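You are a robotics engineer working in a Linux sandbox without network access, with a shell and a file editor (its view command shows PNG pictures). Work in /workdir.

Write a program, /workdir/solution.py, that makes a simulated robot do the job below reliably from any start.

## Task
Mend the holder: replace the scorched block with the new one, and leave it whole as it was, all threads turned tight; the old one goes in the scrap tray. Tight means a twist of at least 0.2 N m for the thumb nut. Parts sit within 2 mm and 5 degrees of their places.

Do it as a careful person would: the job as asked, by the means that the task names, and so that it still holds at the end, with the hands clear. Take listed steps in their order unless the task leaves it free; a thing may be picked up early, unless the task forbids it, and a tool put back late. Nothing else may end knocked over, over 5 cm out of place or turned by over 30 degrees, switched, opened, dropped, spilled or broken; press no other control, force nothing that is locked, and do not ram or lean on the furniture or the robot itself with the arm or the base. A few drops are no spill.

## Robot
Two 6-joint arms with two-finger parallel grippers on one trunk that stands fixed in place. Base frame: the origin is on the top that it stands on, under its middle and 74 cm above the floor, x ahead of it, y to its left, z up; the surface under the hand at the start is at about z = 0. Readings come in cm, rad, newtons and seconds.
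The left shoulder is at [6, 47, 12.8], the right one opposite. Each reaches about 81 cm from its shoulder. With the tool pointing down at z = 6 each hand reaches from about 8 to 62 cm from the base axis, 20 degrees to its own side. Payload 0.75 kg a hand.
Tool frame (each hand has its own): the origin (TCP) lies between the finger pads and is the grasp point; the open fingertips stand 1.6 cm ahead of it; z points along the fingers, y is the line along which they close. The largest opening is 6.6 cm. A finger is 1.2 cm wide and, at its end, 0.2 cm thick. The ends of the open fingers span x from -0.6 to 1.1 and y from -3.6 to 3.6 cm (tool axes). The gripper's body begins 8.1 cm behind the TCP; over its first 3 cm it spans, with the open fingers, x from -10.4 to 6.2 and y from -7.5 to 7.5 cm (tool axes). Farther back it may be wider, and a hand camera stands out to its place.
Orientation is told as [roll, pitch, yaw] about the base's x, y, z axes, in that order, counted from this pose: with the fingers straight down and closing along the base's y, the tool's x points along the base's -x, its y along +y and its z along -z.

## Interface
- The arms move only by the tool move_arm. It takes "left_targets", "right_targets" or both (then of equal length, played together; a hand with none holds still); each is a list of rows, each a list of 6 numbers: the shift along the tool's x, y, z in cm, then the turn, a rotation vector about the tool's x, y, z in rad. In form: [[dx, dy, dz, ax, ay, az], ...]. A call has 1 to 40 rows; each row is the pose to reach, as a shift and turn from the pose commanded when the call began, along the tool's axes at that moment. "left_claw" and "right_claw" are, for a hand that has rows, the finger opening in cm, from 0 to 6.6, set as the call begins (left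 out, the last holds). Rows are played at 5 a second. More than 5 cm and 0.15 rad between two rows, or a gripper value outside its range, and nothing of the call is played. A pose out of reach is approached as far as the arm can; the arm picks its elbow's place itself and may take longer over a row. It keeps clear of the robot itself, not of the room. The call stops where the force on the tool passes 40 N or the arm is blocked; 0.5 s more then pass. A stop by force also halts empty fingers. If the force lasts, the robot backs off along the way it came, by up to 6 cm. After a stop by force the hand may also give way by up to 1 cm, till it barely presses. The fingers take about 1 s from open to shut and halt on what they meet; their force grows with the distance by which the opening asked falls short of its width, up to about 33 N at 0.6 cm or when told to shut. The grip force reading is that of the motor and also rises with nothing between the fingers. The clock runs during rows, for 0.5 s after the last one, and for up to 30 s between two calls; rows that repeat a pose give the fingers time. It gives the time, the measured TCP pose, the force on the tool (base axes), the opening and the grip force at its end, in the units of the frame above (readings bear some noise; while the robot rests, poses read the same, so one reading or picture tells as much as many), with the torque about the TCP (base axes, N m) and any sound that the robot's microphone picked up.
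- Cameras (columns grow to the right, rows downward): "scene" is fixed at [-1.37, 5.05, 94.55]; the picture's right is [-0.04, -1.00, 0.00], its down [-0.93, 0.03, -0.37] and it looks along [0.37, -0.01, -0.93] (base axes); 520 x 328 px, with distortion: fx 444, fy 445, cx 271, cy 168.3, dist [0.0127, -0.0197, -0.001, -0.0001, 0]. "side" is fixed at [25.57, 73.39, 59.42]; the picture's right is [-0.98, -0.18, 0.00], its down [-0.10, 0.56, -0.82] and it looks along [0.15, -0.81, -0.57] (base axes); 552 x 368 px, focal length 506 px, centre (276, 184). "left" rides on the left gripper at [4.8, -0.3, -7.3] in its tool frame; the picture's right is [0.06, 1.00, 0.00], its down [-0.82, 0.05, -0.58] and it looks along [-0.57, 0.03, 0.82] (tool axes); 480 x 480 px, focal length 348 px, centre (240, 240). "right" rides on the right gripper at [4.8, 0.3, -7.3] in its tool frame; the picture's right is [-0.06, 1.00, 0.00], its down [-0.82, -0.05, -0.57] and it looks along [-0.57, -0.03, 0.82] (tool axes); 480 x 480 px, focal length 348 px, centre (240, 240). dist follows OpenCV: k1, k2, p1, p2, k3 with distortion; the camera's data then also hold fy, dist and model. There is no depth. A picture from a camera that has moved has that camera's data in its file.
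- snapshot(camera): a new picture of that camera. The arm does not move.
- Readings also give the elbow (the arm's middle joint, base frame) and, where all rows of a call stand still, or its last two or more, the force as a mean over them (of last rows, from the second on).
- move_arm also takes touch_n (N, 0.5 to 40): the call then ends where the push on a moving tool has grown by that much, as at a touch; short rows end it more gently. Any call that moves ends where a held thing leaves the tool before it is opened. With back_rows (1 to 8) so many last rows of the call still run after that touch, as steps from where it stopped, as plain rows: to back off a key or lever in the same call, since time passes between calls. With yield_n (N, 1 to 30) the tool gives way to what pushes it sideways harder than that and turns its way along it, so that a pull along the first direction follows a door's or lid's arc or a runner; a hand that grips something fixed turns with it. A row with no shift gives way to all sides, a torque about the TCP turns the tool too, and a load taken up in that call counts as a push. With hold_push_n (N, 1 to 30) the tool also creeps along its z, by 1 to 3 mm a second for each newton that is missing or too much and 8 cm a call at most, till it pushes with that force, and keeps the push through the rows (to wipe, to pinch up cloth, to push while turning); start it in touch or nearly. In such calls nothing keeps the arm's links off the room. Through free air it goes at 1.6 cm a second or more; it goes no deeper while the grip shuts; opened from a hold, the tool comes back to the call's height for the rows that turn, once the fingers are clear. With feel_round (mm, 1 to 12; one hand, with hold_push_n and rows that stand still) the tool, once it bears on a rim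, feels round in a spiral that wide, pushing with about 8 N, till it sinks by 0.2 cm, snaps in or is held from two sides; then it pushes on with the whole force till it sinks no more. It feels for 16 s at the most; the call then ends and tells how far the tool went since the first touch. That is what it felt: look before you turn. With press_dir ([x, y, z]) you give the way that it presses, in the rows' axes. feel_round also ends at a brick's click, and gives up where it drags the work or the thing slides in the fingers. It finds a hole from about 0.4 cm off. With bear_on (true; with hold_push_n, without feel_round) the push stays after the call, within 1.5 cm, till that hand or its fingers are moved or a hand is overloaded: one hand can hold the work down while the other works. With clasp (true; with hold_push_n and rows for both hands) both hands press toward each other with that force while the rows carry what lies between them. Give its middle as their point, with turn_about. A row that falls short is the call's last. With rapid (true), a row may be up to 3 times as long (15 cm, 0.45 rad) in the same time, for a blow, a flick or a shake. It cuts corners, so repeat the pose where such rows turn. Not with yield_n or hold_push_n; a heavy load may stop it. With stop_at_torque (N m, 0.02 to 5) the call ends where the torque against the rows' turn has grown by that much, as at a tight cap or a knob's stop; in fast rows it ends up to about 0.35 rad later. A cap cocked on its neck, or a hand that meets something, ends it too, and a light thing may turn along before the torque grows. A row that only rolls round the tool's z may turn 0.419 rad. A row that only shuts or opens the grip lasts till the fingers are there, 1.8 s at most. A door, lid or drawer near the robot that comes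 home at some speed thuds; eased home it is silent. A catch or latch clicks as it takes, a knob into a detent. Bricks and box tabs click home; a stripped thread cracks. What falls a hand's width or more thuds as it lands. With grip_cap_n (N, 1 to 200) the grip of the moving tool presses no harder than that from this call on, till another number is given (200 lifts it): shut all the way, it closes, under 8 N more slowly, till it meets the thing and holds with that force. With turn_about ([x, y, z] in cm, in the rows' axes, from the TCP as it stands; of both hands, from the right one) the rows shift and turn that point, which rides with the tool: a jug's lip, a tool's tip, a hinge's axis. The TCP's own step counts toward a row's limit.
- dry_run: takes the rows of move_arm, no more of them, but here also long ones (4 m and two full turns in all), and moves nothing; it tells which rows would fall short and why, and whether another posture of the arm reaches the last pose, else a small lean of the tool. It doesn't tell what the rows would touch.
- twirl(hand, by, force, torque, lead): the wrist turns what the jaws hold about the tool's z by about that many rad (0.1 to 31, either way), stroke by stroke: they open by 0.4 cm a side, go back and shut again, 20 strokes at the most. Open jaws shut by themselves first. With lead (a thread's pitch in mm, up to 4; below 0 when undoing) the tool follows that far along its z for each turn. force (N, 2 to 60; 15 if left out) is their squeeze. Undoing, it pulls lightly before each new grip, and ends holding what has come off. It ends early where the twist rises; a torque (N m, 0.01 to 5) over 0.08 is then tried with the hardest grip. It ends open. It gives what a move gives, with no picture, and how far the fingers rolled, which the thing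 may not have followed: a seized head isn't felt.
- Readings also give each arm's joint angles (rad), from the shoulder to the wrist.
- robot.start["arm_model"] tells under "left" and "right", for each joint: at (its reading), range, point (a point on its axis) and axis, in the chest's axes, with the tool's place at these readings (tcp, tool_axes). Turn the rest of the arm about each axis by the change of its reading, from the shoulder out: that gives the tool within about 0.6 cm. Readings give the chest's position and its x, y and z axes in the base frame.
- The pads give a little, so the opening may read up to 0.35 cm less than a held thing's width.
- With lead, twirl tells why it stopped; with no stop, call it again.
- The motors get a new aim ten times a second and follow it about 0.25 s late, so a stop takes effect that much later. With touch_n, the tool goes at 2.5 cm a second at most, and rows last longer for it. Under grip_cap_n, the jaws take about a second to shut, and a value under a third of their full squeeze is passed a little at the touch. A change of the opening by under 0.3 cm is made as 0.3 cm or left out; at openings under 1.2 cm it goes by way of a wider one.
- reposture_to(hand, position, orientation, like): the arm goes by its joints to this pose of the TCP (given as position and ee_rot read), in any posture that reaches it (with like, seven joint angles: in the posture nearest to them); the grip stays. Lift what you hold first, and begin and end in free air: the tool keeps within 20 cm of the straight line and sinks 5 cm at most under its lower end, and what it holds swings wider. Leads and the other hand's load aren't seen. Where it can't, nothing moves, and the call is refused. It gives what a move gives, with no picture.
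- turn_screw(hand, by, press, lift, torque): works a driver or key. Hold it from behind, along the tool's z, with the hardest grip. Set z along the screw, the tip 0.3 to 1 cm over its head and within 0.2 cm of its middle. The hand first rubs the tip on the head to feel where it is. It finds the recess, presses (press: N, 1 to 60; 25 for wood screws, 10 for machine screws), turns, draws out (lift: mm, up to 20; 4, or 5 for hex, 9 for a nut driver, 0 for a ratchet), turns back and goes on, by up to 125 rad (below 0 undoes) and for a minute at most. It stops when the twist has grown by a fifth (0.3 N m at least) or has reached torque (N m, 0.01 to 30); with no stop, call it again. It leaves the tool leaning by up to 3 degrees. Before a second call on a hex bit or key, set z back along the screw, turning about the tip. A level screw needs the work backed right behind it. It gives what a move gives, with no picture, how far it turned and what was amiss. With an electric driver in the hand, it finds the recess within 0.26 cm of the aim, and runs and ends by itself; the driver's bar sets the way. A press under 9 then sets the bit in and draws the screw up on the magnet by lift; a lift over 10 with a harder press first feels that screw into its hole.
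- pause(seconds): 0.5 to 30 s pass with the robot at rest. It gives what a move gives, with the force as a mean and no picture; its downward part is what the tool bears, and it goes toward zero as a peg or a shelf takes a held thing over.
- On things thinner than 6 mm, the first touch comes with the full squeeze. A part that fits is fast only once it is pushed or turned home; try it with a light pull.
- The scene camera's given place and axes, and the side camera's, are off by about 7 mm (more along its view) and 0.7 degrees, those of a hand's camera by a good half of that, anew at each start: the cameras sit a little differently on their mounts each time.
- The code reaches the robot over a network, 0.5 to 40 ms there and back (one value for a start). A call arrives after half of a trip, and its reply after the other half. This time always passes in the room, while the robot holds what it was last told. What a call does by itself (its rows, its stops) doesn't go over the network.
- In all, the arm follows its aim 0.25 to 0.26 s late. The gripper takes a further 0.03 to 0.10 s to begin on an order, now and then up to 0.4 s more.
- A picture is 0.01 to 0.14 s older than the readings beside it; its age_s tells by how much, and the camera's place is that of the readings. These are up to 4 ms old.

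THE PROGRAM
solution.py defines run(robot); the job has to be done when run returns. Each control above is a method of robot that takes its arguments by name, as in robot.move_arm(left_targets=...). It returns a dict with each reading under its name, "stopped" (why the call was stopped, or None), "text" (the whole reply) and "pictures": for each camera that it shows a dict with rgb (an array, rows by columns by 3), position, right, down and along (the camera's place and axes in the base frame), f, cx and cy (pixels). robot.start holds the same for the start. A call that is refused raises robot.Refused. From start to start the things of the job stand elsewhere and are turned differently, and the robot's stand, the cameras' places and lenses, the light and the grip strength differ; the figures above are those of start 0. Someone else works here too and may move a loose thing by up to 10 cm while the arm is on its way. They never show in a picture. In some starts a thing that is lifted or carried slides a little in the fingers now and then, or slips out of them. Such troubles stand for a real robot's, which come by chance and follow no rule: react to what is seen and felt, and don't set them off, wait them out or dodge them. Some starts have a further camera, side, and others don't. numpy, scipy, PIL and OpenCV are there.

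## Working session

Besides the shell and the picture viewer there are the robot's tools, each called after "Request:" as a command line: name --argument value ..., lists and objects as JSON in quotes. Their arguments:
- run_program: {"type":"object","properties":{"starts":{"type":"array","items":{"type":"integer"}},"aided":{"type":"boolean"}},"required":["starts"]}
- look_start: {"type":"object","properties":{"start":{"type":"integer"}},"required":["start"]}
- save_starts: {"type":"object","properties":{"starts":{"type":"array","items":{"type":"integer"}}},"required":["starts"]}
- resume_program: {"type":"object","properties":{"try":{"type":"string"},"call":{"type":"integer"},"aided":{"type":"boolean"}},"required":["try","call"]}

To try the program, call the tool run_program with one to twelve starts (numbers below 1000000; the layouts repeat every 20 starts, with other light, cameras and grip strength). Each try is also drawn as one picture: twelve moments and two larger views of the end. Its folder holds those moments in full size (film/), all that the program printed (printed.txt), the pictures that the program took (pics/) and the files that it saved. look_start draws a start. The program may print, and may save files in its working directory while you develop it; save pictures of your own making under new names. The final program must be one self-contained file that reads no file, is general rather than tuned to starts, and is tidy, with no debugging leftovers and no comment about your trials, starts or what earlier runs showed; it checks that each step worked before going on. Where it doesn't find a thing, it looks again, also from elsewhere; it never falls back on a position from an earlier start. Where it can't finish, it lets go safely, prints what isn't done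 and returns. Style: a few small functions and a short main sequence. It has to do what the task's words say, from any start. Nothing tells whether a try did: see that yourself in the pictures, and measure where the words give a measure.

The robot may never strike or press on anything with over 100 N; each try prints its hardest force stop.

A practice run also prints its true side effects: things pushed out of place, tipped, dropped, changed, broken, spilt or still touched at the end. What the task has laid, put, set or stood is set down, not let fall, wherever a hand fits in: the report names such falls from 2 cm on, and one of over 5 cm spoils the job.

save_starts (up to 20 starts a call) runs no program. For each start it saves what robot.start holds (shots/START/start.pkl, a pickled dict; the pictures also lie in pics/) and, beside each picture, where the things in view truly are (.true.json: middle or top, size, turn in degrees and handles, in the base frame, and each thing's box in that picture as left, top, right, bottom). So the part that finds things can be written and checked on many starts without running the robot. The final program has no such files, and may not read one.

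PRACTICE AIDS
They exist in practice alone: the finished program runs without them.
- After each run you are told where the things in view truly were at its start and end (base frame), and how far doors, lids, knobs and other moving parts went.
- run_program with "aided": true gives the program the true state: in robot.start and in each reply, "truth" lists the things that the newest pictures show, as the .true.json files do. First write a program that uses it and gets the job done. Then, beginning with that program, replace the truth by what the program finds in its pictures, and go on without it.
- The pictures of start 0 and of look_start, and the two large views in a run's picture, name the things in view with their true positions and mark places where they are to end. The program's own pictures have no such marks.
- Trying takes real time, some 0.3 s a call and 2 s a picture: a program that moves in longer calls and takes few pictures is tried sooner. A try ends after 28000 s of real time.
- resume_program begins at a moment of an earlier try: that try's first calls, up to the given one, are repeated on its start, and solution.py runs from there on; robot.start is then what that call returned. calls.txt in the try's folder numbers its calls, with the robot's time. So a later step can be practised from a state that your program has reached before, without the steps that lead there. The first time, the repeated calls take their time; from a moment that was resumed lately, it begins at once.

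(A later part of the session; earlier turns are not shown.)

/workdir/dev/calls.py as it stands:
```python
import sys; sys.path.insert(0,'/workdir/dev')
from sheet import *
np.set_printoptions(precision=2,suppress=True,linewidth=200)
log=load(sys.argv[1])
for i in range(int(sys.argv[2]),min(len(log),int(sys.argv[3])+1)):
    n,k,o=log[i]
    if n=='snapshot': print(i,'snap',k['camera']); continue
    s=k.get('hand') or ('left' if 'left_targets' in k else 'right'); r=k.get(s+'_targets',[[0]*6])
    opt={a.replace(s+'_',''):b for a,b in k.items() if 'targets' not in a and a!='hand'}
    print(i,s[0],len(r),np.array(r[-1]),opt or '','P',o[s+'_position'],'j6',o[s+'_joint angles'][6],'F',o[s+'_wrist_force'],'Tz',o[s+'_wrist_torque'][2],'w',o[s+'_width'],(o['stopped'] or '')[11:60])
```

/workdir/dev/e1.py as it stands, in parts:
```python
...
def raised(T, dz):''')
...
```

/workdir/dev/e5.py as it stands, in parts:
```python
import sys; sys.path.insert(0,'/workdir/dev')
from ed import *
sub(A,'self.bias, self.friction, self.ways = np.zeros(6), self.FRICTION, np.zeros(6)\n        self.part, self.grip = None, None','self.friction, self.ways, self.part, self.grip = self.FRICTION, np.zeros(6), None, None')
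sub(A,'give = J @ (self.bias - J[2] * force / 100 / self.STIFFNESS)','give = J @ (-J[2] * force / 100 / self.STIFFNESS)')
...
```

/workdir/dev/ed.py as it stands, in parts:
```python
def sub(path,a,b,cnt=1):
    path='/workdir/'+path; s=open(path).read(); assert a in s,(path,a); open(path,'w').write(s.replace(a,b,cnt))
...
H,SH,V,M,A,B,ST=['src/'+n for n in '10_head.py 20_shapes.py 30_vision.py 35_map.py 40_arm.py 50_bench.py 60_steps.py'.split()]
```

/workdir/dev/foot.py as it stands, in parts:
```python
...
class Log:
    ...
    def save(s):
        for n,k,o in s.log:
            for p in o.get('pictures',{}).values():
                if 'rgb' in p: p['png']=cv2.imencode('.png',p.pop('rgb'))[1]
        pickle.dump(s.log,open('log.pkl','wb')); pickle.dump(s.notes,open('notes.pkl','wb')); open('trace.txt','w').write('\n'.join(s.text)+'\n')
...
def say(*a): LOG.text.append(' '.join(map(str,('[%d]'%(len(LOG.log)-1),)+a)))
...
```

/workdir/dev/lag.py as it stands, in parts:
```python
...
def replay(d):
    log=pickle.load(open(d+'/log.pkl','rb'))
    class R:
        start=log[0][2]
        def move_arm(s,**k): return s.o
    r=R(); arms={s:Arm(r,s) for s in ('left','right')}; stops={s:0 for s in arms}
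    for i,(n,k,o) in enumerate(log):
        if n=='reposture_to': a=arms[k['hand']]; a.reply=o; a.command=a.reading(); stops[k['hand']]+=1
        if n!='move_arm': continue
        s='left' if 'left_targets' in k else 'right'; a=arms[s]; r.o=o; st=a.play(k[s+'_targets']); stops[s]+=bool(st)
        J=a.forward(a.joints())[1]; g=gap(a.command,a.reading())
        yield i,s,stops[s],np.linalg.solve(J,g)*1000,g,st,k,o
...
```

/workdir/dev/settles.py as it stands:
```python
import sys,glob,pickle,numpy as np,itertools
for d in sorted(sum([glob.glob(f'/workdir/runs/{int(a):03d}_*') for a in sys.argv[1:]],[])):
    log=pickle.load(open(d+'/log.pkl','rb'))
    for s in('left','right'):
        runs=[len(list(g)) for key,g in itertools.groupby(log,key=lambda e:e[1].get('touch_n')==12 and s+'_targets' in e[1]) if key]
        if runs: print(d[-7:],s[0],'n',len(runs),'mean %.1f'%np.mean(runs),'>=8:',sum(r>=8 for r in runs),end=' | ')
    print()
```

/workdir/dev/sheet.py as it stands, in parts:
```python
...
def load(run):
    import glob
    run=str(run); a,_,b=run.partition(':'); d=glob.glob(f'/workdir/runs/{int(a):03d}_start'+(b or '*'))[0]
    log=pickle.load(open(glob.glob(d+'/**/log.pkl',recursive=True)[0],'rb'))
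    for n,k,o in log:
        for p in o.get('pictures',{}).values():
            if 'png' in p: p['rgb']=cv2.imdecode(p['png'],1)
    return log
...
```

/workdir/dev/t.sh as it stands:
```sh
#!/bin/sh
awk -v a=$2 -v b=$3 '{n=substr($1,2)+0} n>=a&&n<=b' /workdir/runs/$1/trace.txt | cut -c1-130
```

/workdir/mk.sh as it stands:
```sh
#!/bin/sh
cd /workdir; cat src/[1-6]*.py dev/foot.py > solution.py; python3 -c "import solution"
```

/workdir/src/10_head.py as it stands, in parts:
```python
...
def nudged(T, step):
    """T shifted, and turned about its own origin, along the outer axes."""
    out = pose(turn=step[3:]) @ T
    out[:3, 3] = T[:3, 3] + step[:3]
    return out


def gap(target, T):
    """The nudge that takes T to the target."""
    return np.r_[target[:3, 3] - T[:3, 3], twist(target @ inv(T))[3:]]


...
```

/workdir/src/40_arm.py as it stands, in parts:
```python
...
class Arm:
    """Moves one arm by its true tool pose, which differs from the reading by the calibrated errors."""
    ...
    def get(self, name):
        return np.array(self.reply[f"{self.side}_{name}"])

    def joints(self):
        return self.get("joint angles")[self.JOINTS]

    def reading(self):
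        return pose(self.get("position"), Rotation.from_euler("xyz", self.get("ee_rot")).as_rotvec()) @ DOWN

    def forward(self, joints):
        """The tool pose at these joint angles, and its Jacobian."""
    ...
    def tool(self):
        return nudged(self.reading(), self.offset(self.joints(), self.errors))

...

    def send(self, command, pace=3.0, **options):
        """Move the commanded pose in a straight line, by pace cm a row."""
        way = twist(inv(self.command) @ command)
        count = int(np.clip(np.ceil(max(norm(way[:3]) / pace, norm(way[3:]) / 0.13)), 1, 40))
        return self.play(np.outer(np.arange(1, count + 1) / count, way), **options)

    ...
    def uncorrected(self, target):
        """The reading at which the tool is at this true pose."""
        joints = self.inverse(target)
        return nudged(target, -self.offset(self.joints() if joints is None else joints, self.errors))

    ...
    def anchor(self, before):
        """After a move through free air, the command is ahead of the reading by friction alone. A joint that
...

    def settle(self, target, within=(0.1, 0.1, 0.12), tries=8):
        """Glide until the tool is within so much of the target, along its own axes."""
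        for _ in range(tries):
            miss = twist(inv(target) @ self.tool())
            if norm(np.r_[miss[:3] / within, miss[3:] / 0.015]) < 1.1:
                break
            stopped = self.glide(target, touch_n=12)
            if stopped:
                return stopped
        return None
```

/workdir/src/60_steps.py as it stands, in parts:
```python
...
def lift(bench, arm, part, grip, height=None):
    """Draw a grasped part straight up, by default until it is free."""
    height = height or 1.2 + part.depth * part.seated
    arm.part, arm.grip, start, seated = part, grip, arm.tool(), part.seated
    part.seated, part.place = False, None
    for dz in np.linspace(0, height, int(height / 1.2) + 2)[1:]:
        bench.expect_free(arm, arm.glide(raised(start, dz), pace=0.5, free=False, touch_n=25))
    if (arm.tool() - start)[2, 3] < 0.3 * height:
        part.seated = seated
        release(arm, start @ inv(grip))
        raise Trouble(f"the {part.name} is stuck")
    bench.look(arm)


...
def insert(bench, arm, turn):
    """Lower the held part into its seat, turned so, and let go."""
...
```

```bash
cd /workdir && python3 dev/calls.py 24:70 360 376; echo; python3 dev/calls.py 24:60 345 358; echo; python3 dev/calls.py 24:63 244 255
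```

```text
360 r 15 [-7.92 41.96 13.06 -0.02 -0.05 -0.02] {'claw': 6.6} P [33.79, -6.69, 9.4] j6 1.025 F [-1.9, -3.2, -0.5] Tz 0.01 w 6.42 
361 snap right
362 r 1 [-0.84  0.8   2.5  -0.02  0.02  0.12] {'claw': 6.6} P [34.68, -5.85, 6.85] j6 1.117 F [-2.3, -3.6, -0.9] Tz 0.04 w 6.42 
363 snap right
364 r 1 [ 0.15 -0.09  2.37 -0.    0.01  0.01] {'claw': 3.8899999999999997} P [34.94, -5.59, 5.07] j6 1.126 F [-0.6, 1.1, 1.6] Tz 0.01 w 3.92 
365 snap right
366 r 3 [ 0.27 -0.19  1.24  0.01  0.   -0.01] {'touch_n': 12} P [34.8, -5.81, 3.78] j6 1.126 F [-0.5, 0.2, 0.6] Tz -0.01 w 3.92 
367 r 3 [ 0.16  0.03  1.95  0.    0.   -0.01] {'touch_n': 12} P [34.79, -5.78, 1.86] j6 1.126 F [-0.4, 0.1, 1.5] Tz -0.05 w 3.92 
368 r 1 [0. 0. 0. 0. 0. 0.] {'grip_cap_n': 34, 'claw': 0.0} P [34.77, -5.81, 1.83] j6 1.126 F [0.6, 0.7, 5.3] Tz -0.04 w 2.55 
369 r 3 [-0.31  0.34 -1.21 -0.01 -0.01  0.  ] {'touch_n': 25} P [34.69, -5.97, 1.93] j6 1.126 F [-0.8, -1.8, -1.2] Tz -0.03 w 2.55 
370 r 4 [-0.05 -0.   -0.59  0.   -0.    0.  ] {'touch_n': 25} P [34.64, -6.02, 2.1] j6 1.126 F [-0.8, -1.2, -1.1] Tz -0.02 w 2.55 
371 r 2 [ 0.3  -0.43  1.22  0.02  0.01 -0.  ]  P [34.65, -6.01, 2.1] j6 1.126 F [-1.1, -0.2, -0.1] Tz 0.01 w 2.55 
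372 r 1 [0. 0. 0. 0. 0. 0.] {'grip_cap_n': 34, 'claw': 3.889938560758103} P [34.65, -6.01, 2.08] j6 1.126 F [0.1, 1.0, 1.2] Tz -0.05 w 3.85 
373 r 4 [-0.29  0.16 -3.3  -0.01 -0.   -0.  ]  P [34.48, -6.3, 3.87] j6 1.124 F [0.4, 0.1, -1.8] Tz -0.06 w 3.85 
374 r 2 [ 0.1  -0.19  0.32  0.01  0.    0.  ]  P [34.47, -6.28, 3.9] j6 1.117 F [0.8, -0.2, -1.9] Tz -0.03 w 3.85 
375 r 1 [0. 0. 0. 0. 0. 0.] {'grip_cap_n': 34, 'claw': 4.85} P [34.47, -6.27, 3.92] j6 1.117 F [0.5, 0.2, -1.6] Tz 0.03 w 4.85 
376 r 4 [-0.23  0.09 -3.37 -0.01 -0.   -0.01]  P [34.51, -6.14, 7.09] j6 1.108 F [-0.2, -0.1, -2.0] Tz -0.06 w 4.85 

345 l 2 [ 0.25 -0.49 -0.67  0.01  0.    0.02] {'touch_n': 12} P [20.05, 4.25, 2.19] j6 1.99 F [-0.7, 1.7, -0.3] Tz 0.05 w 3.94 
346 l 2 [-0.35 -0.26 -0.16 -0.    0.   -0.02] {'touch_n': 12} P [20.05, 4.1, 2.44] j6 1.988 F [-1.0, 2.6, -0.1] Tz -0.04 w 3.94 
347 l 2 [-0.21  0.33  0.4  -0.01 -0.   -0.  ] {'touch_n': 12} P [20.04, 4.0, 2.46] j6 1.991 F [0.3, 0.6, 0.0] Tz -0.07 w 3.94 
348 l 2 [-0.15  0.09  0.13 -0.   -0.    0.  ] {'touch_n': 12} P [20.13, 4.22, 2.26] j6 1.99 F [0.5, -1.0, -0.2] Tz -0.05 w 3.94 
349 l 2 [ 0.51 -0.08 -0.27  0.01  0.    0.01] {'touch_n': 12} P [20.06, 4.27, 2.35] j6 1.991 F [-1.5, 3.1, -0.4] Tz -0.01 w 3.94 
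350 l 2 [-0.19  0.01  0.21  0.   -0.   -0.  ] {'touch_n': 12} P [20.1, 4.16, 2.32] j6 1.991 F [-1.2, 1.5, 0.8] Tz 0.0 w 3.94 
351 l 1 [0. 0. 0. 0. 0. 0.] {'grip_cap_n': 34, 'claw': 0.0} P [20.12, 4.0, 2.3] j6 1.99 F [-0.1, -1.0, 4.3] Tz 0.04 w 2.58 
352 l 3 [ 0.18 -0.39 -0.91  0.01  0.01 -0.01] {'touch_n': 25} P [20.09, 4.06, 2.37] j6 1.988 F [-0.4, 1.2, -1.7] Tz 0.02 w 2.58 
353 l 4 [ 0.01  0.01 -0.6  -0.    0.   -0.  ] {'touch_n': 25} P [20.05, 4.25, 2.5] j6 1.988 F [0.6, 0.9, -1.7] Tz 0.04 w 2.58 
354 l 2 [-0.2   0.37  1.25 -0.02 -0.01  0.  ]  P [20.01, 4.16, 2.52] j6 1.988 F [-0.4, 0.7, 0.4] Tz -0.01 w 2.58 
355 l 1 [0. 0. 0. 0. 0. 0.] {'grip_cap_n': 34, 'claw': 3.8899400175719645} P [19.98, 4.2, 2.47] j6 1.988 F [-0.5, 1.7, -0.1] Tz 0.03 w 3.86 
356 l 5 [ 0.17 -0.05 -3.22  0.01  0.01 -0.  ]  P [19.96, 4.28, 4.55] j6 1.988 F [-0.4, 0.4, -2.0] Tz -0.06 w 3.86 
357 l 2 [-0.07  0.13  0.26 -0.01 -0.    0.  ]  P [19.97, 4.34, 4.62] j6 1.988 F [-0.1, 0.5, -1.6] Tz 0.06 w 3.86 
358 l 1 [0. 0. 0. 0. 0. 0.] {'grip_cap_n': 34, 'claw': 4.859999999999999} P [19.99, 4.31, 4.65] j6 1.988 F [0.2, 0.9, -1.8] Tz 0.03 w 4.87 

244 l 1 [ 0.08  0.34  2.46  0.    0.   -0.01] {'claw': 3.8100000000000005} P [39.42, 7.95, 6.37] j6 0.232 F [0.3, -1.1, 1.2] Tz 0.04 w 3.77 
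245 snap left
246 l 3 [ 0.38  0.04  1.22 -0.01  0.02  0.  ] {'touch_n': 12} P [39.25, 8.15, 5.16] j6 0.232 F [1.6, 0.5, 0.7] Tz 0.02 w 3.77 
247 l 4 [ 0.08  0.01  2.01 -0.   -0.    0.  ] {'touch_n': 12} P [39.18, 8.22, 3.22] j6 0.232 F [-0.4, 0.4, 1.5] Tz 0.03 w 3.77 
248 l 1 [0. 0. 0. 0. 0. 0.] {'grip_cap_n': 34, 'claw': 0.0} P [39.26, 8.31, 3.11] j6 0.232 F [-0.7, 1.5, 3.0] Tz 0.01 w 2.49 
249 l 3 [-0.16  0.09 -0.88 -0.   -0.01  0.  ] {'touch_n': 25} P [39.07, 8.54, 3.16] j6 0.232 F [-1.2, 1.6, -0.7] Tz 0.03 w 2.49 
250 l 4 [-0.01  0.02 -0.6  -0.   -0.   -0.  ] {'touch_n': 25} P [39.13, 8.7, 3.43] j6 0.232 F [-0.8, 1.2, -1.8] Tz -0.03 w 2.49 
251 l 2 [ 0.43  0.21  1.08 -0.02  0.03  0.  ]  P [39.26, 8.81, 3.46] j6 0.232 F [0.3, 1.2, 0.6] Tz -0.03 w 2.49 
252 l 1 [0. 0. 0. 0. 0. 0.] {'grip_cap_n': 34, 'claw': 3.8121291759589377} P [39.2, 8.84, 3.33] j6 0.232 F [-0.4, -0.1, 0.9] Tz 0.0 w 3.77 
253 l 5 [ 0.01  0.27 -3.09 -0.   -0.01  0.01]  P [38.98, 9.18, 4.96] j6 0.229 F [-0.5, -0.6, -1.5] Tz 0.04 w 3.77 
254 l 2 [ 0.06  0.02  0.2  -0.    0.   -0.  ]  P [39.02, 9.13, 5.01] j6 0.229 F [1.9, -1.8, -0.3] Tz 0.02 w 3.77 
255 l 1 [0. 0. 0. 0. 0. 0.] {'grip_cap_n': 34, 'claw': 4.77} P [39.03, 9.11, 5.02] j6 0.229 F [0.3, -0.3, -0.5] Tz 0.01 w 4.78 
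```

```bash
cd /workdir && diff src_v3/40_arm.py src/40_arm.py; python3 dev/settles.py 20 24 | cut -c1-120
```

```text
23c23
<         self.bias, self.part, self.grip = np.zeros(6), None, None
---
>         self.friction, self.ways, self.part, self.grip = self.FRICTION, np.zeros(6), None, None
151c151
<         give = J @ (self.bias - J[2] * force / 100 / self.STIFFNESS)
---
>         give = J @ (-J[2] * force / 100 / self.STIFFNESS)
174a175,177
>         """Whether the arm reaches this pose and the one so far above it, with hand and wrist clear of the robot's post."""
>         if norm(carried(target, np.outer((0, -10, -20), (0, 0, 1)))[:, :2]).min() < 9:
>             return False
182,183c185
<         lead = self.forward(before)[1][2] @ self.bias + 0.3
<         stopped = self.send(raised(self.uncorrected(target), lead), **options)
---
>         stopped = self.send(raised(self.uncorrected(target), 0.3), **options)
185c187
<             self.note_friction(before)
---
>             self.anchor(before)
203c205
<         lead = J @ (self.bias + self.FRICTION * np.sign(need) * (np.abs(need) > 0.0008))
---
>         lead = J @ (self.friction * np.sign(need) * (np.abs(need) > 0.0008))
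208c210,212
<             self.note_friction(before)
---
>             if norm(self.get("wrist_force") / (14, 14, 8)) > 1:
>                 return "the hand bears on something"
>             self.anchor(before)
211,216c215,223
<     def note_friction(self, before):
<         """After a move through free air, estimate the middle of each joint's dead band."""
<         lag = np.linalg.solve(self.forward(self.joints())[1], gap(self.command, self.reading()))
<         moved = self.joints() - before
<         self.bias = np.where(np.abs(moved) > 0.0025, lag - self.FRICTION * np.sign(moved),
<                              np.clip(self.bias, lag - self.FRICTION, lag + self.FRICTION)).clip(-0.04, 0.04)
---
>     def anchor(self, before):
>         """After a move through free air, the command is ahead of the reading by friction alone. A joint that
>         turned back tells how much that is."""
>         J, moved = self.forward(self.joints())[1], self.joints() - before
>         lag, ways = np.linalg.solve(J, gap(self.command, self.reading())), np.sign(moved) * (np.abs(moved) > 0.0025)
>         measured = np.clip((self.friction + lag * ways) / 2, 0.3 * self.FRICTION, 1.3 * self.FRICTION)
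>         self.friction = np.where((ways * self.ways < 0) & (np.abs(moved).max() < 0.04), measured, self.friction)
>         self.command = nudged(self.reading(), J @ np.where(ways, self.friction * ways, np.clip(lag, -self.friction, self.friction)))
>         self.ways = np.where(ways, ways, self.ways)
start31 l n 25 mean 3.5 >=8: 0 | start31 r n 18 mean 2.8 >=8: 0 | 
start40 l n 40 mean 2.8 >=8: 0 | start40 r n 4 mean 4.0 >=8: 1 | 
start43 l n 43 mean 2.7 >=8: 0 | 
start46 l n 23 mean 2.7 >=8: 1 | start46 r n 20 mean 2.9 >=8: 1 | 
start48 l n 38 mean 2.7 >=8: 2 | start48 r n 2 mean 2.0 >=8: 0 | 
start49 l n 39 mean 3.4 >=8: 2 | start49 r n 2 mean 1.5 >=8: 0 | 
start52 l n 20 mean 3.3 >=8: 1 | start52 r n 20 mean 3.2 >=8: 2 | 
start53 l n 40 mean 2.5 >=8: 2 | 
start55 l n 34 mean 3.2 >=8: 3 | start55 r n 1 mean 2.0 >=8: 0 | 
start56 l n 18 mean 2.6 >=8: 0 | start56 r n 19 mean 2.5 >=8: 1 | 
start57 l n 32 mean 3.1 >=8: 2 | start57 r n 2 mean 3.0 >=8: 0 | 
start59 l n 6 mean 2.8 >=8: 0 | start59 r n 12 mean 2.6 >=8: 0 | 
start60 l n 46 mean 3.5 >=8: 2 | start60 r n 2 mean 2.5 >=8: 0 | 
start61 l n 24 mean 3.3 >=8: 0 | start61 r n 18 mean 3.2 >=8: 2 | 
start62 l n 16 mean 3.1 >=8: 0 | start62 r n 9 mean 3.7 >=8: 1 | 
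start63 l n 39 mean 3.3 >=8: 3 | 
start64 l n 37 mean 2.8 >=8: 1 | start64 r n 2 mean 1.5 >=8: 0 | 
start65 l n 22 mean 3.2 >=8: 0 | start65 r n 15 mean 3.1 >=8: 1 | 
start66 l n 28 mean 3.6 >=8: 3 | start66 r n 14 mean 2.8 >=8: 0 | 
start67 l n 20 mean 3.4 >=8: 1 | start67 r n 18 mean 2.7 >=8: 2 | 
start68 l n 36 mean 3.5 >=8: 2 | start68 r n 2 mean 2.0 >=8: 0 | 
start69 l n 39 mean 3.7 >=8: 4 | start69 r n 2 mean 1.5 >=8: 0 | 
start70 l n 17 mean 3.1 >=8: 1 | start70 r n 32 mean 2.9 >=8: 1 | 
start71 l n 24 mean 2.5 >=8: 1 | start71 r n 16 mean 2.2 >=8: 0 | 
```

```bash
cd /workdir && cat > dev/fric5.py <<'EOF'
import sys,glob,pickle; sys.path.insert(0,'/workdir/dev')
from lag import *
np.set_printoptions(precision=2,suppress=True,linewidth=200)
ALL=[]
for d in sorted(glob.glob('/workdir/runs/024_start*')):
    log=pickle.load(open(d+'/log.pkl','rb'))
    prev={}; last={s:[None]*6 for s in('left','right')}; est={s:[[] for _ in range(6)] for s in last}
    for i,s,n,lag,g,st,k,o in replay(d):
        q=np.array(o[s+'_joint angles'])[Arm.JOINTS]; mv=q-prev.get(s,q); prev[s]=q
        if st: last[s]=[None]*6; continue
        if k.get('touch_n')!=12 and not (o[s+'_width']>3.7): last[s]=[None]*6; continue
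        for j in range(6):
            if abs(mv[j])>0.0025:
                w=np.sign(mv[j])
                if last[s][j] and last[s][j][0]==-w and np.abs(mv).max()<0.06 and last[s][j][2]<0.06:
                    f=(lag[j]-last[s][j][1])*w/2/1000/Arm.FRICTION[j]; est[s][j].append(f); ALL.append((j,f,abs(mv[j]),abs(last[s][j][3]),*q))
                last[s][j]=(w,lag[j],np.abs(mv).max(),mv[j])
    for s in est:
        if len(est[s][1])>3: print(d[-2:],s[0],' | '.join('%2d %.2f±%.2f'%(len(e),np.median(e),np.std(e)) if e else '-' for e in est[s]))
A=np.array(ALL); np.save('/tmp/fr.npy',A)
for j in (0,1,2):
    a=A[A[:,0]==j]
    for lo,hi in (0.0025,0.004),(0.004,0.007),(0.007,0.012),(0.012,0.025),(0.025,0.06):
        b=a[(a[:,2]>lo)&(a[:,2]<=hi)]; c=a[(a[:,3]>lo)&(a[:,3]<=hi)]
        print(j,lo,len(b),np.percentile(b[:,1],[10,50,90]) if len(b) else '',len(c),np.percentile(c[:,1],[10,50,90]) if len(c) else '')
EOF
python3 dev/fric5.py
```

```text
60 l  2 1.58±0.04 |  5 1.21±0.16 | 14 1.12±0.33 | 15 1.00±3.60 | 46 -1.09±8.29 | 26 0.72±0.75
61 l  2 1.17±0.24 | 10 0.97±0.29 | 11 0.42±0.46 | 14 -3.05±2.95 | 26 -1.43±8.16 | 15 0.27±0.77
61 r  1 1.19±0.00 |  5 1.34±0.13 |  6 0.78±0.27 |  5 -2.15±3.48 | 15 -3.50±3.51 | 10 0.56±0.85
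62 l  6 0.89±0.30 |  9 1.13±0.25 |  6 1.17±0.39 |  4 -0.22±2.86 |  8 2.02±5.81 |  6 0.90±0.46
63 l  3 1.09±0.11 |  4 0.98±0.25 | 13 0.99±0.51 | 16 -2.41±3.25 | 36 -1.49±7.43 | 17 0.25±0.55
64 l - |  8 1.16±0.21 |  3 1.05±0.38 | 12 0.07±4.74 | 20 -1.90±6.03 | 19 0.44±0.84
65 l  1 1.01±0.00 |  9 1.16±0.21 |  4 1.05±0.28 | 14 -1.62±3.51 | 17 -0.35±5.57 | 15 0.39±0.68
66 l 12 0.65±0.49 | 12 1.02±0.22 | 31 0.15±0.56 | 34 -1.04±3.46 | 49 1.65±7.79 | 31 0.13±0.60
68 l  1 1.23±0.00 |  5 1.08±0.17 | 19 0.60±0.48 | 11 -0.30±2.99 | 43 -2.63±7.62 | 23 0.55±0.62
70 r  2 1.08±0.06 |  4 1.14±0.12 |  7 1.13±0.50 | 16 -0.86±3.48 | 23 0.15±8.50 | 16 0.54±0.73
71 l - |  5 1.28±0.19 |  8 0.94±0.35 |  4 -2.25±3.28 | 15 -2.79±9.51 |  7 1.03±0.57
0 0.0025 12 [0.95 1.18 1.53] 5 [0.34 1.04 1.43]
0 0.004 26 [0.16 1.04 1.55] 21 [0.21 1.01 1.24]
0 0.007 5 [0.74 0.93 1.04] 11 [0.96 1.12 1.54]
0 0.012 0  5 [1.12 1.55 1.96]
0 0.025 0  1 [0.92 0.92 0.92]
1 0.0025 17 [0.98 1.23 1.36] 7 [1.02 1.08 1.29]
1 0.004 45 [0.94 1.14 1.55] 20 [0.91 1.13 1.35]
1 0.007 19 [0.97 1.16 1.45] 21 [0.79 1.03 1.4 ]
1 0.012 5 [1.07 1.37 1.42] 11 [1.08 1.22 1.7 ]
1 0.025 2 [0.78 0.91 1.05] 29 [1.   1.27 1.45]
2 0.0025 22 [0.28 1.   1.5 ] 13 [0.18 0.87 1.67]
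2 0.004 69 [0.11 0.86 1.35] 34 [-0.19  0.55  1.28]
2 0.007 44 [-0.11  0.67  1.26] 54 [-0.02  0.67  1.32]
2 0.012 31 [-0.07  0.77  1.39] 39 [0.34 0.96 1.43]
2 0.025 5 [0.19 1.15 1.44] 31 [0.42 0.92 1.27]
```

```bash
cd /workdir && python3 dev/calls.py 24:62 326 342; dev/t.sh 024_start62 300 380; python3 dev/calls.py 24:61 100 108; ls runs/024_start62
```

```text
326 snap right
327 r 3 [-0.17 -0.62  1.26  0.02 -0.01  0.  ] {'touch_n': 12} P [19.45, -2.05, 4.15] j6 1.52 F [0.7, 1.0, 2.0] Tz 0.01 w 3.89 
328 r 3 [-0.06  0.01  1.97  0.    0.   -0.01] {'touch_n': 12} P [19.47, -1.83, 2.2] j6 1.508 F [0.2, 0.4, 0.3] Tz -0.03 w 3.89 
329 r 2 [-0.03 -0.03 -0.28 -0.01 -0.    0.01] {'touch_n': 12} P [19.48, -2.06, 1.93] j6 1.51 F [0.5, 1.4, 1.0] Tz 0.08 w 3.89 
330 r 2 [ 0.05  0.24 -0.35 -0.01  0.    0.  ] {'touch_n': 12} P [19.43, -2.11, 1.95] j6 1.517 F [-0.3, -1.1, -0.1] Tz 0.02 w 3.89 
331 r 2 [-0.17  0.2  -0.24 -0.01  0.   -0.  ] {'touch_n': 12} P [19.38, -2.11, 1.96] j6 1.515 F [0.2, -0.7, -1.2] Tz -0.04 w 3.89 
332 r 2 [ 0.16  0.22 -0.22 -0.01 -0.   -0.01] {'touch_n': 12} P [19.5, -1.96, 2.14] j6 1.515 F [-0.3, -1.7, -1.8] Tz -0.05 w 3.89 
333 r 1 [0. 0. 0. 0. 0. 0.] {'grip_cap_n': 34, 'claw': 0.0} P [19.44, -1.9, 2.2] j6 1.506 F [-0.8, -0.4, -0.1] Tz 0.0 w 2.57 
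334 r 3 [ 0.15  0.06 -0.65  0.    0.   -0.01] {'touch_n': 25} P [19.38, -2.02, 2.34] j6 1.506 F [-0.6, 0.3, -0.8] Tz 0.01 w 2.57 
335 r 4 [ 0.04  0.02 -0.59 -0.    0.   -0.  ] {'touch_n': 25} P [19.38, -1.98, 2.86] j6 1.506 F [0.1, 0.0, -2.7] Tz 0.0 w 2.57 
336 snap right
337 r 1 [ 0.12 -0.22 -0.43  0.02  0.   -0.  ]  P [19.25, -2.15, 3.28] j6 1.501 F [0.4, -0.8, -1.4] Tz -0.02 w 2.57 
338 r 4 [-8.79  3.72 -6.64 -0.01  0.01 -0.  ]  P [28.87, -0.92, 10.7] j6 1.337 F [-0.6, -0.1, -0.2] Tz -0.01 w 0.0 row 4 (right hand): the held thing left the tool;
339 r 4 [ 0.    0.    0.    0.    0.   -1.34]  P [28.84, -0.97, 10.67] j6 0.012 F [-1.2, -0.5, -0.2] Tz -0.02 w 0.0 
340 r 16 [ 40.77 -18.62 -16.46   0.05  -0.07   1.07]  P [26.16, -46.63, 23.62] j6 -0.052 F [0.1, -0.6, -0.7] Tz -0.05 w 0.0 
341 snap scene
342 l 4 [ 7.72 -7.25  0.43 -0.02  0.01 -0.  ]  P [17.83, 40.06, 24.46] j6 0.492 F [1.6, -0.3, -0.4] Tz -0.02 w 6.44 
[300]  sight thumb nut 0.96 0.93 tilt 0 | 0.56 0.66 tilt 47 | [19.13 -1.93  0.78] cpu 4
[300] > stand_up thumb nut
[300] > straddle thumb nut
[302]  sight thumb nut 0.89 0.86 tilt 0 | [19.06 -2.    0.88] cpu 0
[304]  sight thumb nut 0.94 0.91 tilt 0 | [18.99 -2.    0.98] cpu 0
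[313] TROUBLE the thumb nut is stuck
[313] > let_go
[316] > screw_on thumb nut
[316] > survey thumb nut
[319] > start_thread thumb nut
[319] > pick thumb nut
[319] > scout thumb nut
[322]  sight thumb nut 0.96 0.93 tilt 0 | 0.54 0.64 tilt 46 | [19.13 -2.32  0.77] cpu 3
[322] > stand_up thumb nut
[322] > straddle thumb nut
[324]  sight thumb nut 0.90 0.87 tilt 0 | [19.06 -2.4   0.85] cpu 0
[326]  sight thumb nut 0.87 0.84 tilt 0 | [19.02 -2.42  0.92] cpu 0
[336] held 0.83 [-0.09  0.01  1.96] [ 1.  -0.5]
[338] STOP row 4 (right hand): the held thing left the tool
[338] TROUBLE the thumb nut slipped out of the fingers
[338] > let_go
[338] > screw_on thumb nut
[338] > survey thumb nut
[339] SOUND heard: thud, thud, thud
[340] SOUND heard: thud
[354] > start_thread thumb nut
[354] > pick thumb nut
[354] > scout thumb nut
[356]  sight thumb nut 0.03 0.00 tilt 0 | 0.00 0.00 tilt 87 | [55.81 -9.61 16.03] cpu 3
[356] TROUBLE the thumb nut is not where it was
[356] > let_go
[356] > screw_on thumb nut
[356] > survey thumb nut
[376] TROUBLE the thumb nut is not in sight
[376] > let_go
[376] > screw_on thumb nut
[376] > survey thumb nut
100 r 14 [0.   0.   0.   0.   0.   5.21]  P [24.64, -1.33, 6.34] j6 2.595 F [0.5, 0.7, -0.4] Tz 0.05 w 3.66 
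101 r 1 [0. 0. 0. 0. 0. 0.] {'grip_cap_n': 34, 'claw': 0.0} P [24.56, -1.32, 6.33] j6 2.599 F [-0.4, -0.5, 0.7] Tz 0.08 w 2.57 
102 r 13 [ 0.   0.  -0.1  0.   0.  -5.2]  P [24.59, -1.3, 6.39] j6 -2.576 F [0.5, -0.1, 2.8] Tz 0.0 w 2.57 
103 r 4 [ 0.2  -0.11 -1.39  0.    0.01  0.01]  P [24.57, -1.39, 6.65] j6 -2.58 F [-0.2, -0.1, -2.5] Tz 0.02 w 2.57 
104 r 3 [-0.07  0.07 -0.26 -0.   -0.01 -0.01] {'touch_n': 25} P [24.59, -1.44, 6.98] j6 -2.58 F [-1.2, -0.7, -1.3] Tz -0.05 w 2.57 
105 snap right
106 r 1 [-0.19  0.19 -0.81 -0.01 -0.02  0.  ]  P [24.53, -1.71, 7.7] j6 -2.58 F [-0.6, -0.3, -2.7] Tz -0.02 w 2.57 
107 r 4 [-6.65  6.5   3.19  0.02  0.05 -0.  ]  P [23.14, -10.54, 5.67] j6 -2.613 F [0.0, -1.4, 0.1] Tz -0.02 w 0.0 row 4 (right hand): the held thing left the tool;
108 r 2 [ 0. -0.  0.  0.  0.  0.]  P [23.14, -10.53, 5.67] j6 -2.613 F [-0.3, -1.3, -0.7] Tz -0.01 w 0.0 
calls.txt
film
film.png
log.pkl
notes.pkl
pics
printed.txt
solution.py
trace.txt
```

```bash
cd /workdir && cp -r src src_v4 && cat dev/ed.py && cat > /tmp/e.py <<'EOF'
import sys; sys.path.insert(0,'/workdir/dev')
from ed import *
sub(A,"self.friction, self.ways, self.part, self.grip = self.FRICTION, np.zeros(6), None, None","self.part, self.grip = None, None")
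sub(A,"lead = J @ (self.friction * np.sign(need)","lead = J @ (self.FRICTION * np.sign(need)")
s=open(A).read(); i=s.index("    def anchor("); j=s.index("    def settle(")
s=s[:i]+'''    def anchor(self, before):
        """After a move through free air, the command is ahead of the reading by friction alone."""
        J, moved = self.forward(self.joints())[1], self.joints() - before
        lag = np.clip(np.linalg.solve(J, gap(self.command, self.reading())), -self.FRICTION, self.FRICTION)
        self.command = nudged(self.reading(), J @ np.where(np.abs(moved) > 0.0025, self.FRICTION * np.sign(moved), lag))

'''+s[j:]
open(A,'w').write(s)
sub(A,"stopped = self.send(raised(self.uncorrected(target), 0.3), **options)","stopped = self.send(raised(self.uncorrected(target), 0.3), 1.2 if self.part else 3.0, **options)")
sub(A,"def send(self, command, pace=3.0, **options):","def send(self, command, pace, **options):")
sub(ST,'''    if (arm.tool() - start)[2, 3] < 0.3 * height:''','''    if (arm.tool() - start)[2, 3] < 0.3 * height and arm.get("wrist_force")[2] < -8:''')
EOF
python3 /tmp/e.py && grep -n "\.send(" src/*.py && ./mk.sh
```

```text
def sub(path,a,b,cnt=1):
    path='/workdir/'+path; s=open(path).read(); assert a in s,(path,a); open(path,'w').write(s.replace(a,b,cnt))
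def between(path,a,b,new):
    path='/workdir/'+path; s=open(path).read(); i=s.index(a); j=s.index(b,i+1) if b else len(s); open(path,'w').write(s[:i]+new+s[j:])
H,SH,V,M,A,B,ST=['src/'+n for n in '10_head.py 20_shapes.py 30_vision.py 35_map.py 40_arm.py 50_bench.py 60_steps.py'.split()]
src/40_arm.py:152:        return self.send(nudged(self.reading(), give + gap(target, self.tool()) * (1, 1, 0, 1, 1, 1)), pace=0.4)
src/40_arm.py:185:        stopped = self.send(raised(self.uncorrected(target), 0.3), 1.2 if self.part else 3.0, **options)
```

```bash
cd /workdir && cat > final.sh <<'EOF'
#!/bin/sh
cat src/[1-6]*.py | grep -v '^ *say(' | sed -e :a -e '/^\n*$/{$d;N;ba' -e '}' > ${1:-solution.py}
EOF
chmod +x final.sh && ./final.sh /tmp/f.py && awk 'length>120{print FILENAME":"FNR": "length}' src/*.py | wc -l; awk 'length>120{print FILENAME":"FNR": "$0}' src/*.py; python3 -m pyflakes /tmp/f.py 2>&1 | head
```

```text
30
src/20_shapes.py:93: BASE = Shape([box(7.15, 20.07, 0.57, 0, 0.49), box(6.32, 16.3, 0.36, 0.49, 2.4)] + [rod(0.78, 2.4, 4.44, y) for y in STUDS],
src/30_vision.py:11:     logs, table = np.log(rgb.astype(np.float32) + 8), seen & (np.ptp(rgb, axis=2) < 0.25 * rgb.max(2)) & (rgb.max(2) > 50)
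src/30_vision.py:76:         offsets = steps[best] + np.clip(0.25 * (before - after) / np.minimum(before - 2 * peak + after, -1e-6), -0.5, 0.5)
src/35_map.py:46:         lens = np.array([[picture["f"], 0, picture["cx"]], [0, picture.get("fy", picture["f"]), picture["cy"]], [0, 0, 1]])
src/35_map.py:49:         self.seen = (points[..., 2] > 0.6 * norm(points)) & (pixels > 1).all(2) & (pixels < np.array(picture["rgb"].shape[1::-1]) - 2).all(2)
src/35_map.py:52:         self.holder = np.zeros_like(self.seen) if holder is None else morph(relief(BASE.solids, holder), cv2.MORPH_DILATE, 0.5) > 0
src/40_arm.py:175:         """Whether the arm reaches this pose and the one so far above it, with hand and wrist clear of the robot's post."""
src/50_bench.py:38:     def __init__(self, name, shape, colour, turns, seat=(0, 0, 0), depth=0.0, grip_height=0.0, grip_turns=0, seated=True):
src/50_bench.py:59:         return [grip for grip in grips if not self.shape.holds(carried(grip, hand_points(self.width(grip) + 0.4))).any()]
src/50_bench.py:68:         turns, most = {NUT: (spins(1), 180), BLOCK: (spins(4)[:2], 90), NEST: (spins(2), 180), TRAY: (spins(1), 0)}[self.shape]
src/50_bench.py:73:         """Fit the part as resting at this level, tipped like T. Gives a rank, the share of edges that match and the pose."""
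src/50_bench.py:74:         angles = range(-15, 16, 3) if self.shape in (NEST, TRAY) else range(0, 360, 360 if self.shape is NUT and abs(T[2, 2]) > 0.98 else 6)
src/50_bench.py:76:         guesses = [inv(camera) @ about @ spin(angle) @ inv(about) @ self.resting(T, level) for angle in np.radians(angles)]
src/50_bench.py:111:                      BASE.marks + [b for p in shown for b in shifted(p.shape.marks, raised(p.seat, p.rise))], feet=False)
src/50_bench.py:115:         layers = [self.plan.furniture_heights(), 40 * (norm(GRID) < 2.5), 8 * (norm(GRID) < 4.5), relief(BASE.solids, self.holder)]
src/50_bench.py:149:                 if plan is self.plan and part.place is not None and all(apart(T, part.place) > 1.5 for T in found[part]):
src/50_bench.py:174:         """Find a lying part near its believed place in the hand camera; anew, it may lie any way and on anything near."""
src/50_bench.py:180:         _, match, place = max((part.match(view, camera, T, level) for T in lies for level in levels), key=lambda fit: fit[0])
src/50_bench.py:212:             guesses = [tool @ nudged(held, np.r_[0, 0, dz, 0, tilt, 0]) for dz in (0, 0.4, 0.8) for tilt in (-0.2, 0, 0.2)]
src/50_bench.py:217:                 fits.append((match * len(view.outline(shape, seen)[0]) / edges - 0.15 * norm(moved[:3]) - 0.7 * norm(moved[3:]), seen))
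src/50_bench.py:279:             level = [nudged(raised(low, 0.5), gap(high, low) * (1, 1, 0, 1, 1, 1) * share) for share in np.linspace(0, 0.8, 17)]
src/50_bench.py:303:             room = sum((layer[cells(points)] < points[:, 2]).all() for layer in grown) or 0.2 * (grown[0][cells(thin)] < thin[:, 2]).all()
src/50_bench.py:313:                     effort = 0.05 * (abs(rolls[0] - arm.wrist()) + abs(rolls[1] - rolls[0])) + 0.02 * norm(goal[:3, 3] - arm.pivots[1])
src/50_bench.py:340:         room, spots = np.minimum(self.room(part), 16) - 0.5 * np.maximum(0, np.abs(GRID[..., 1]) - 28) - np.maximum(0, 18 - GRID[..., 0]), []
src/60_steps.py:35:                 options.append((T[2, 3] + turned + ahead + 16 * abs(lean) + 0.2 * apart(T, pose(arm.pivots[1])), arm, T))
src/60_steps.py:85:             chosen = straddle(bench, part, [T for T in goals if carried(T, part.shape.hull)[:, 2].max() < 6], leaning=True)
src/60_steps.py:110:         park(bench, arm, [a for a in bench.arms if any(a.reaches(goal @ grip) for goal in goals for grip in part.grips)][:1])
src/60_steps.py:215:     bench.travel(arm, raised(bench.holder @ nut.seat, nut.depth + 2) @ spin(heading(arm.tool() @ inv(arm.grip))) @ arm.grip)
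src/60_steps.py:249:     for x, y, z, yaw, tilt in [(-2, 2, 11, 0, 0), (0, 9, 9, -1.5, 0), (3, 3, 9, -2.8, 0), (-1, 0, 6.5, 0, 0), (0, 3, 10, 0, 0.45)]:
src/60_steps.py:251:         leaned = [nudged(raised(bench.holder, 3), np.r_[0, 0, 0, axis / norm(axis) * lean]) @ view for lean in np.arange(0, 0.7, 0.1)]
python3.13: No module named pyflakes
```

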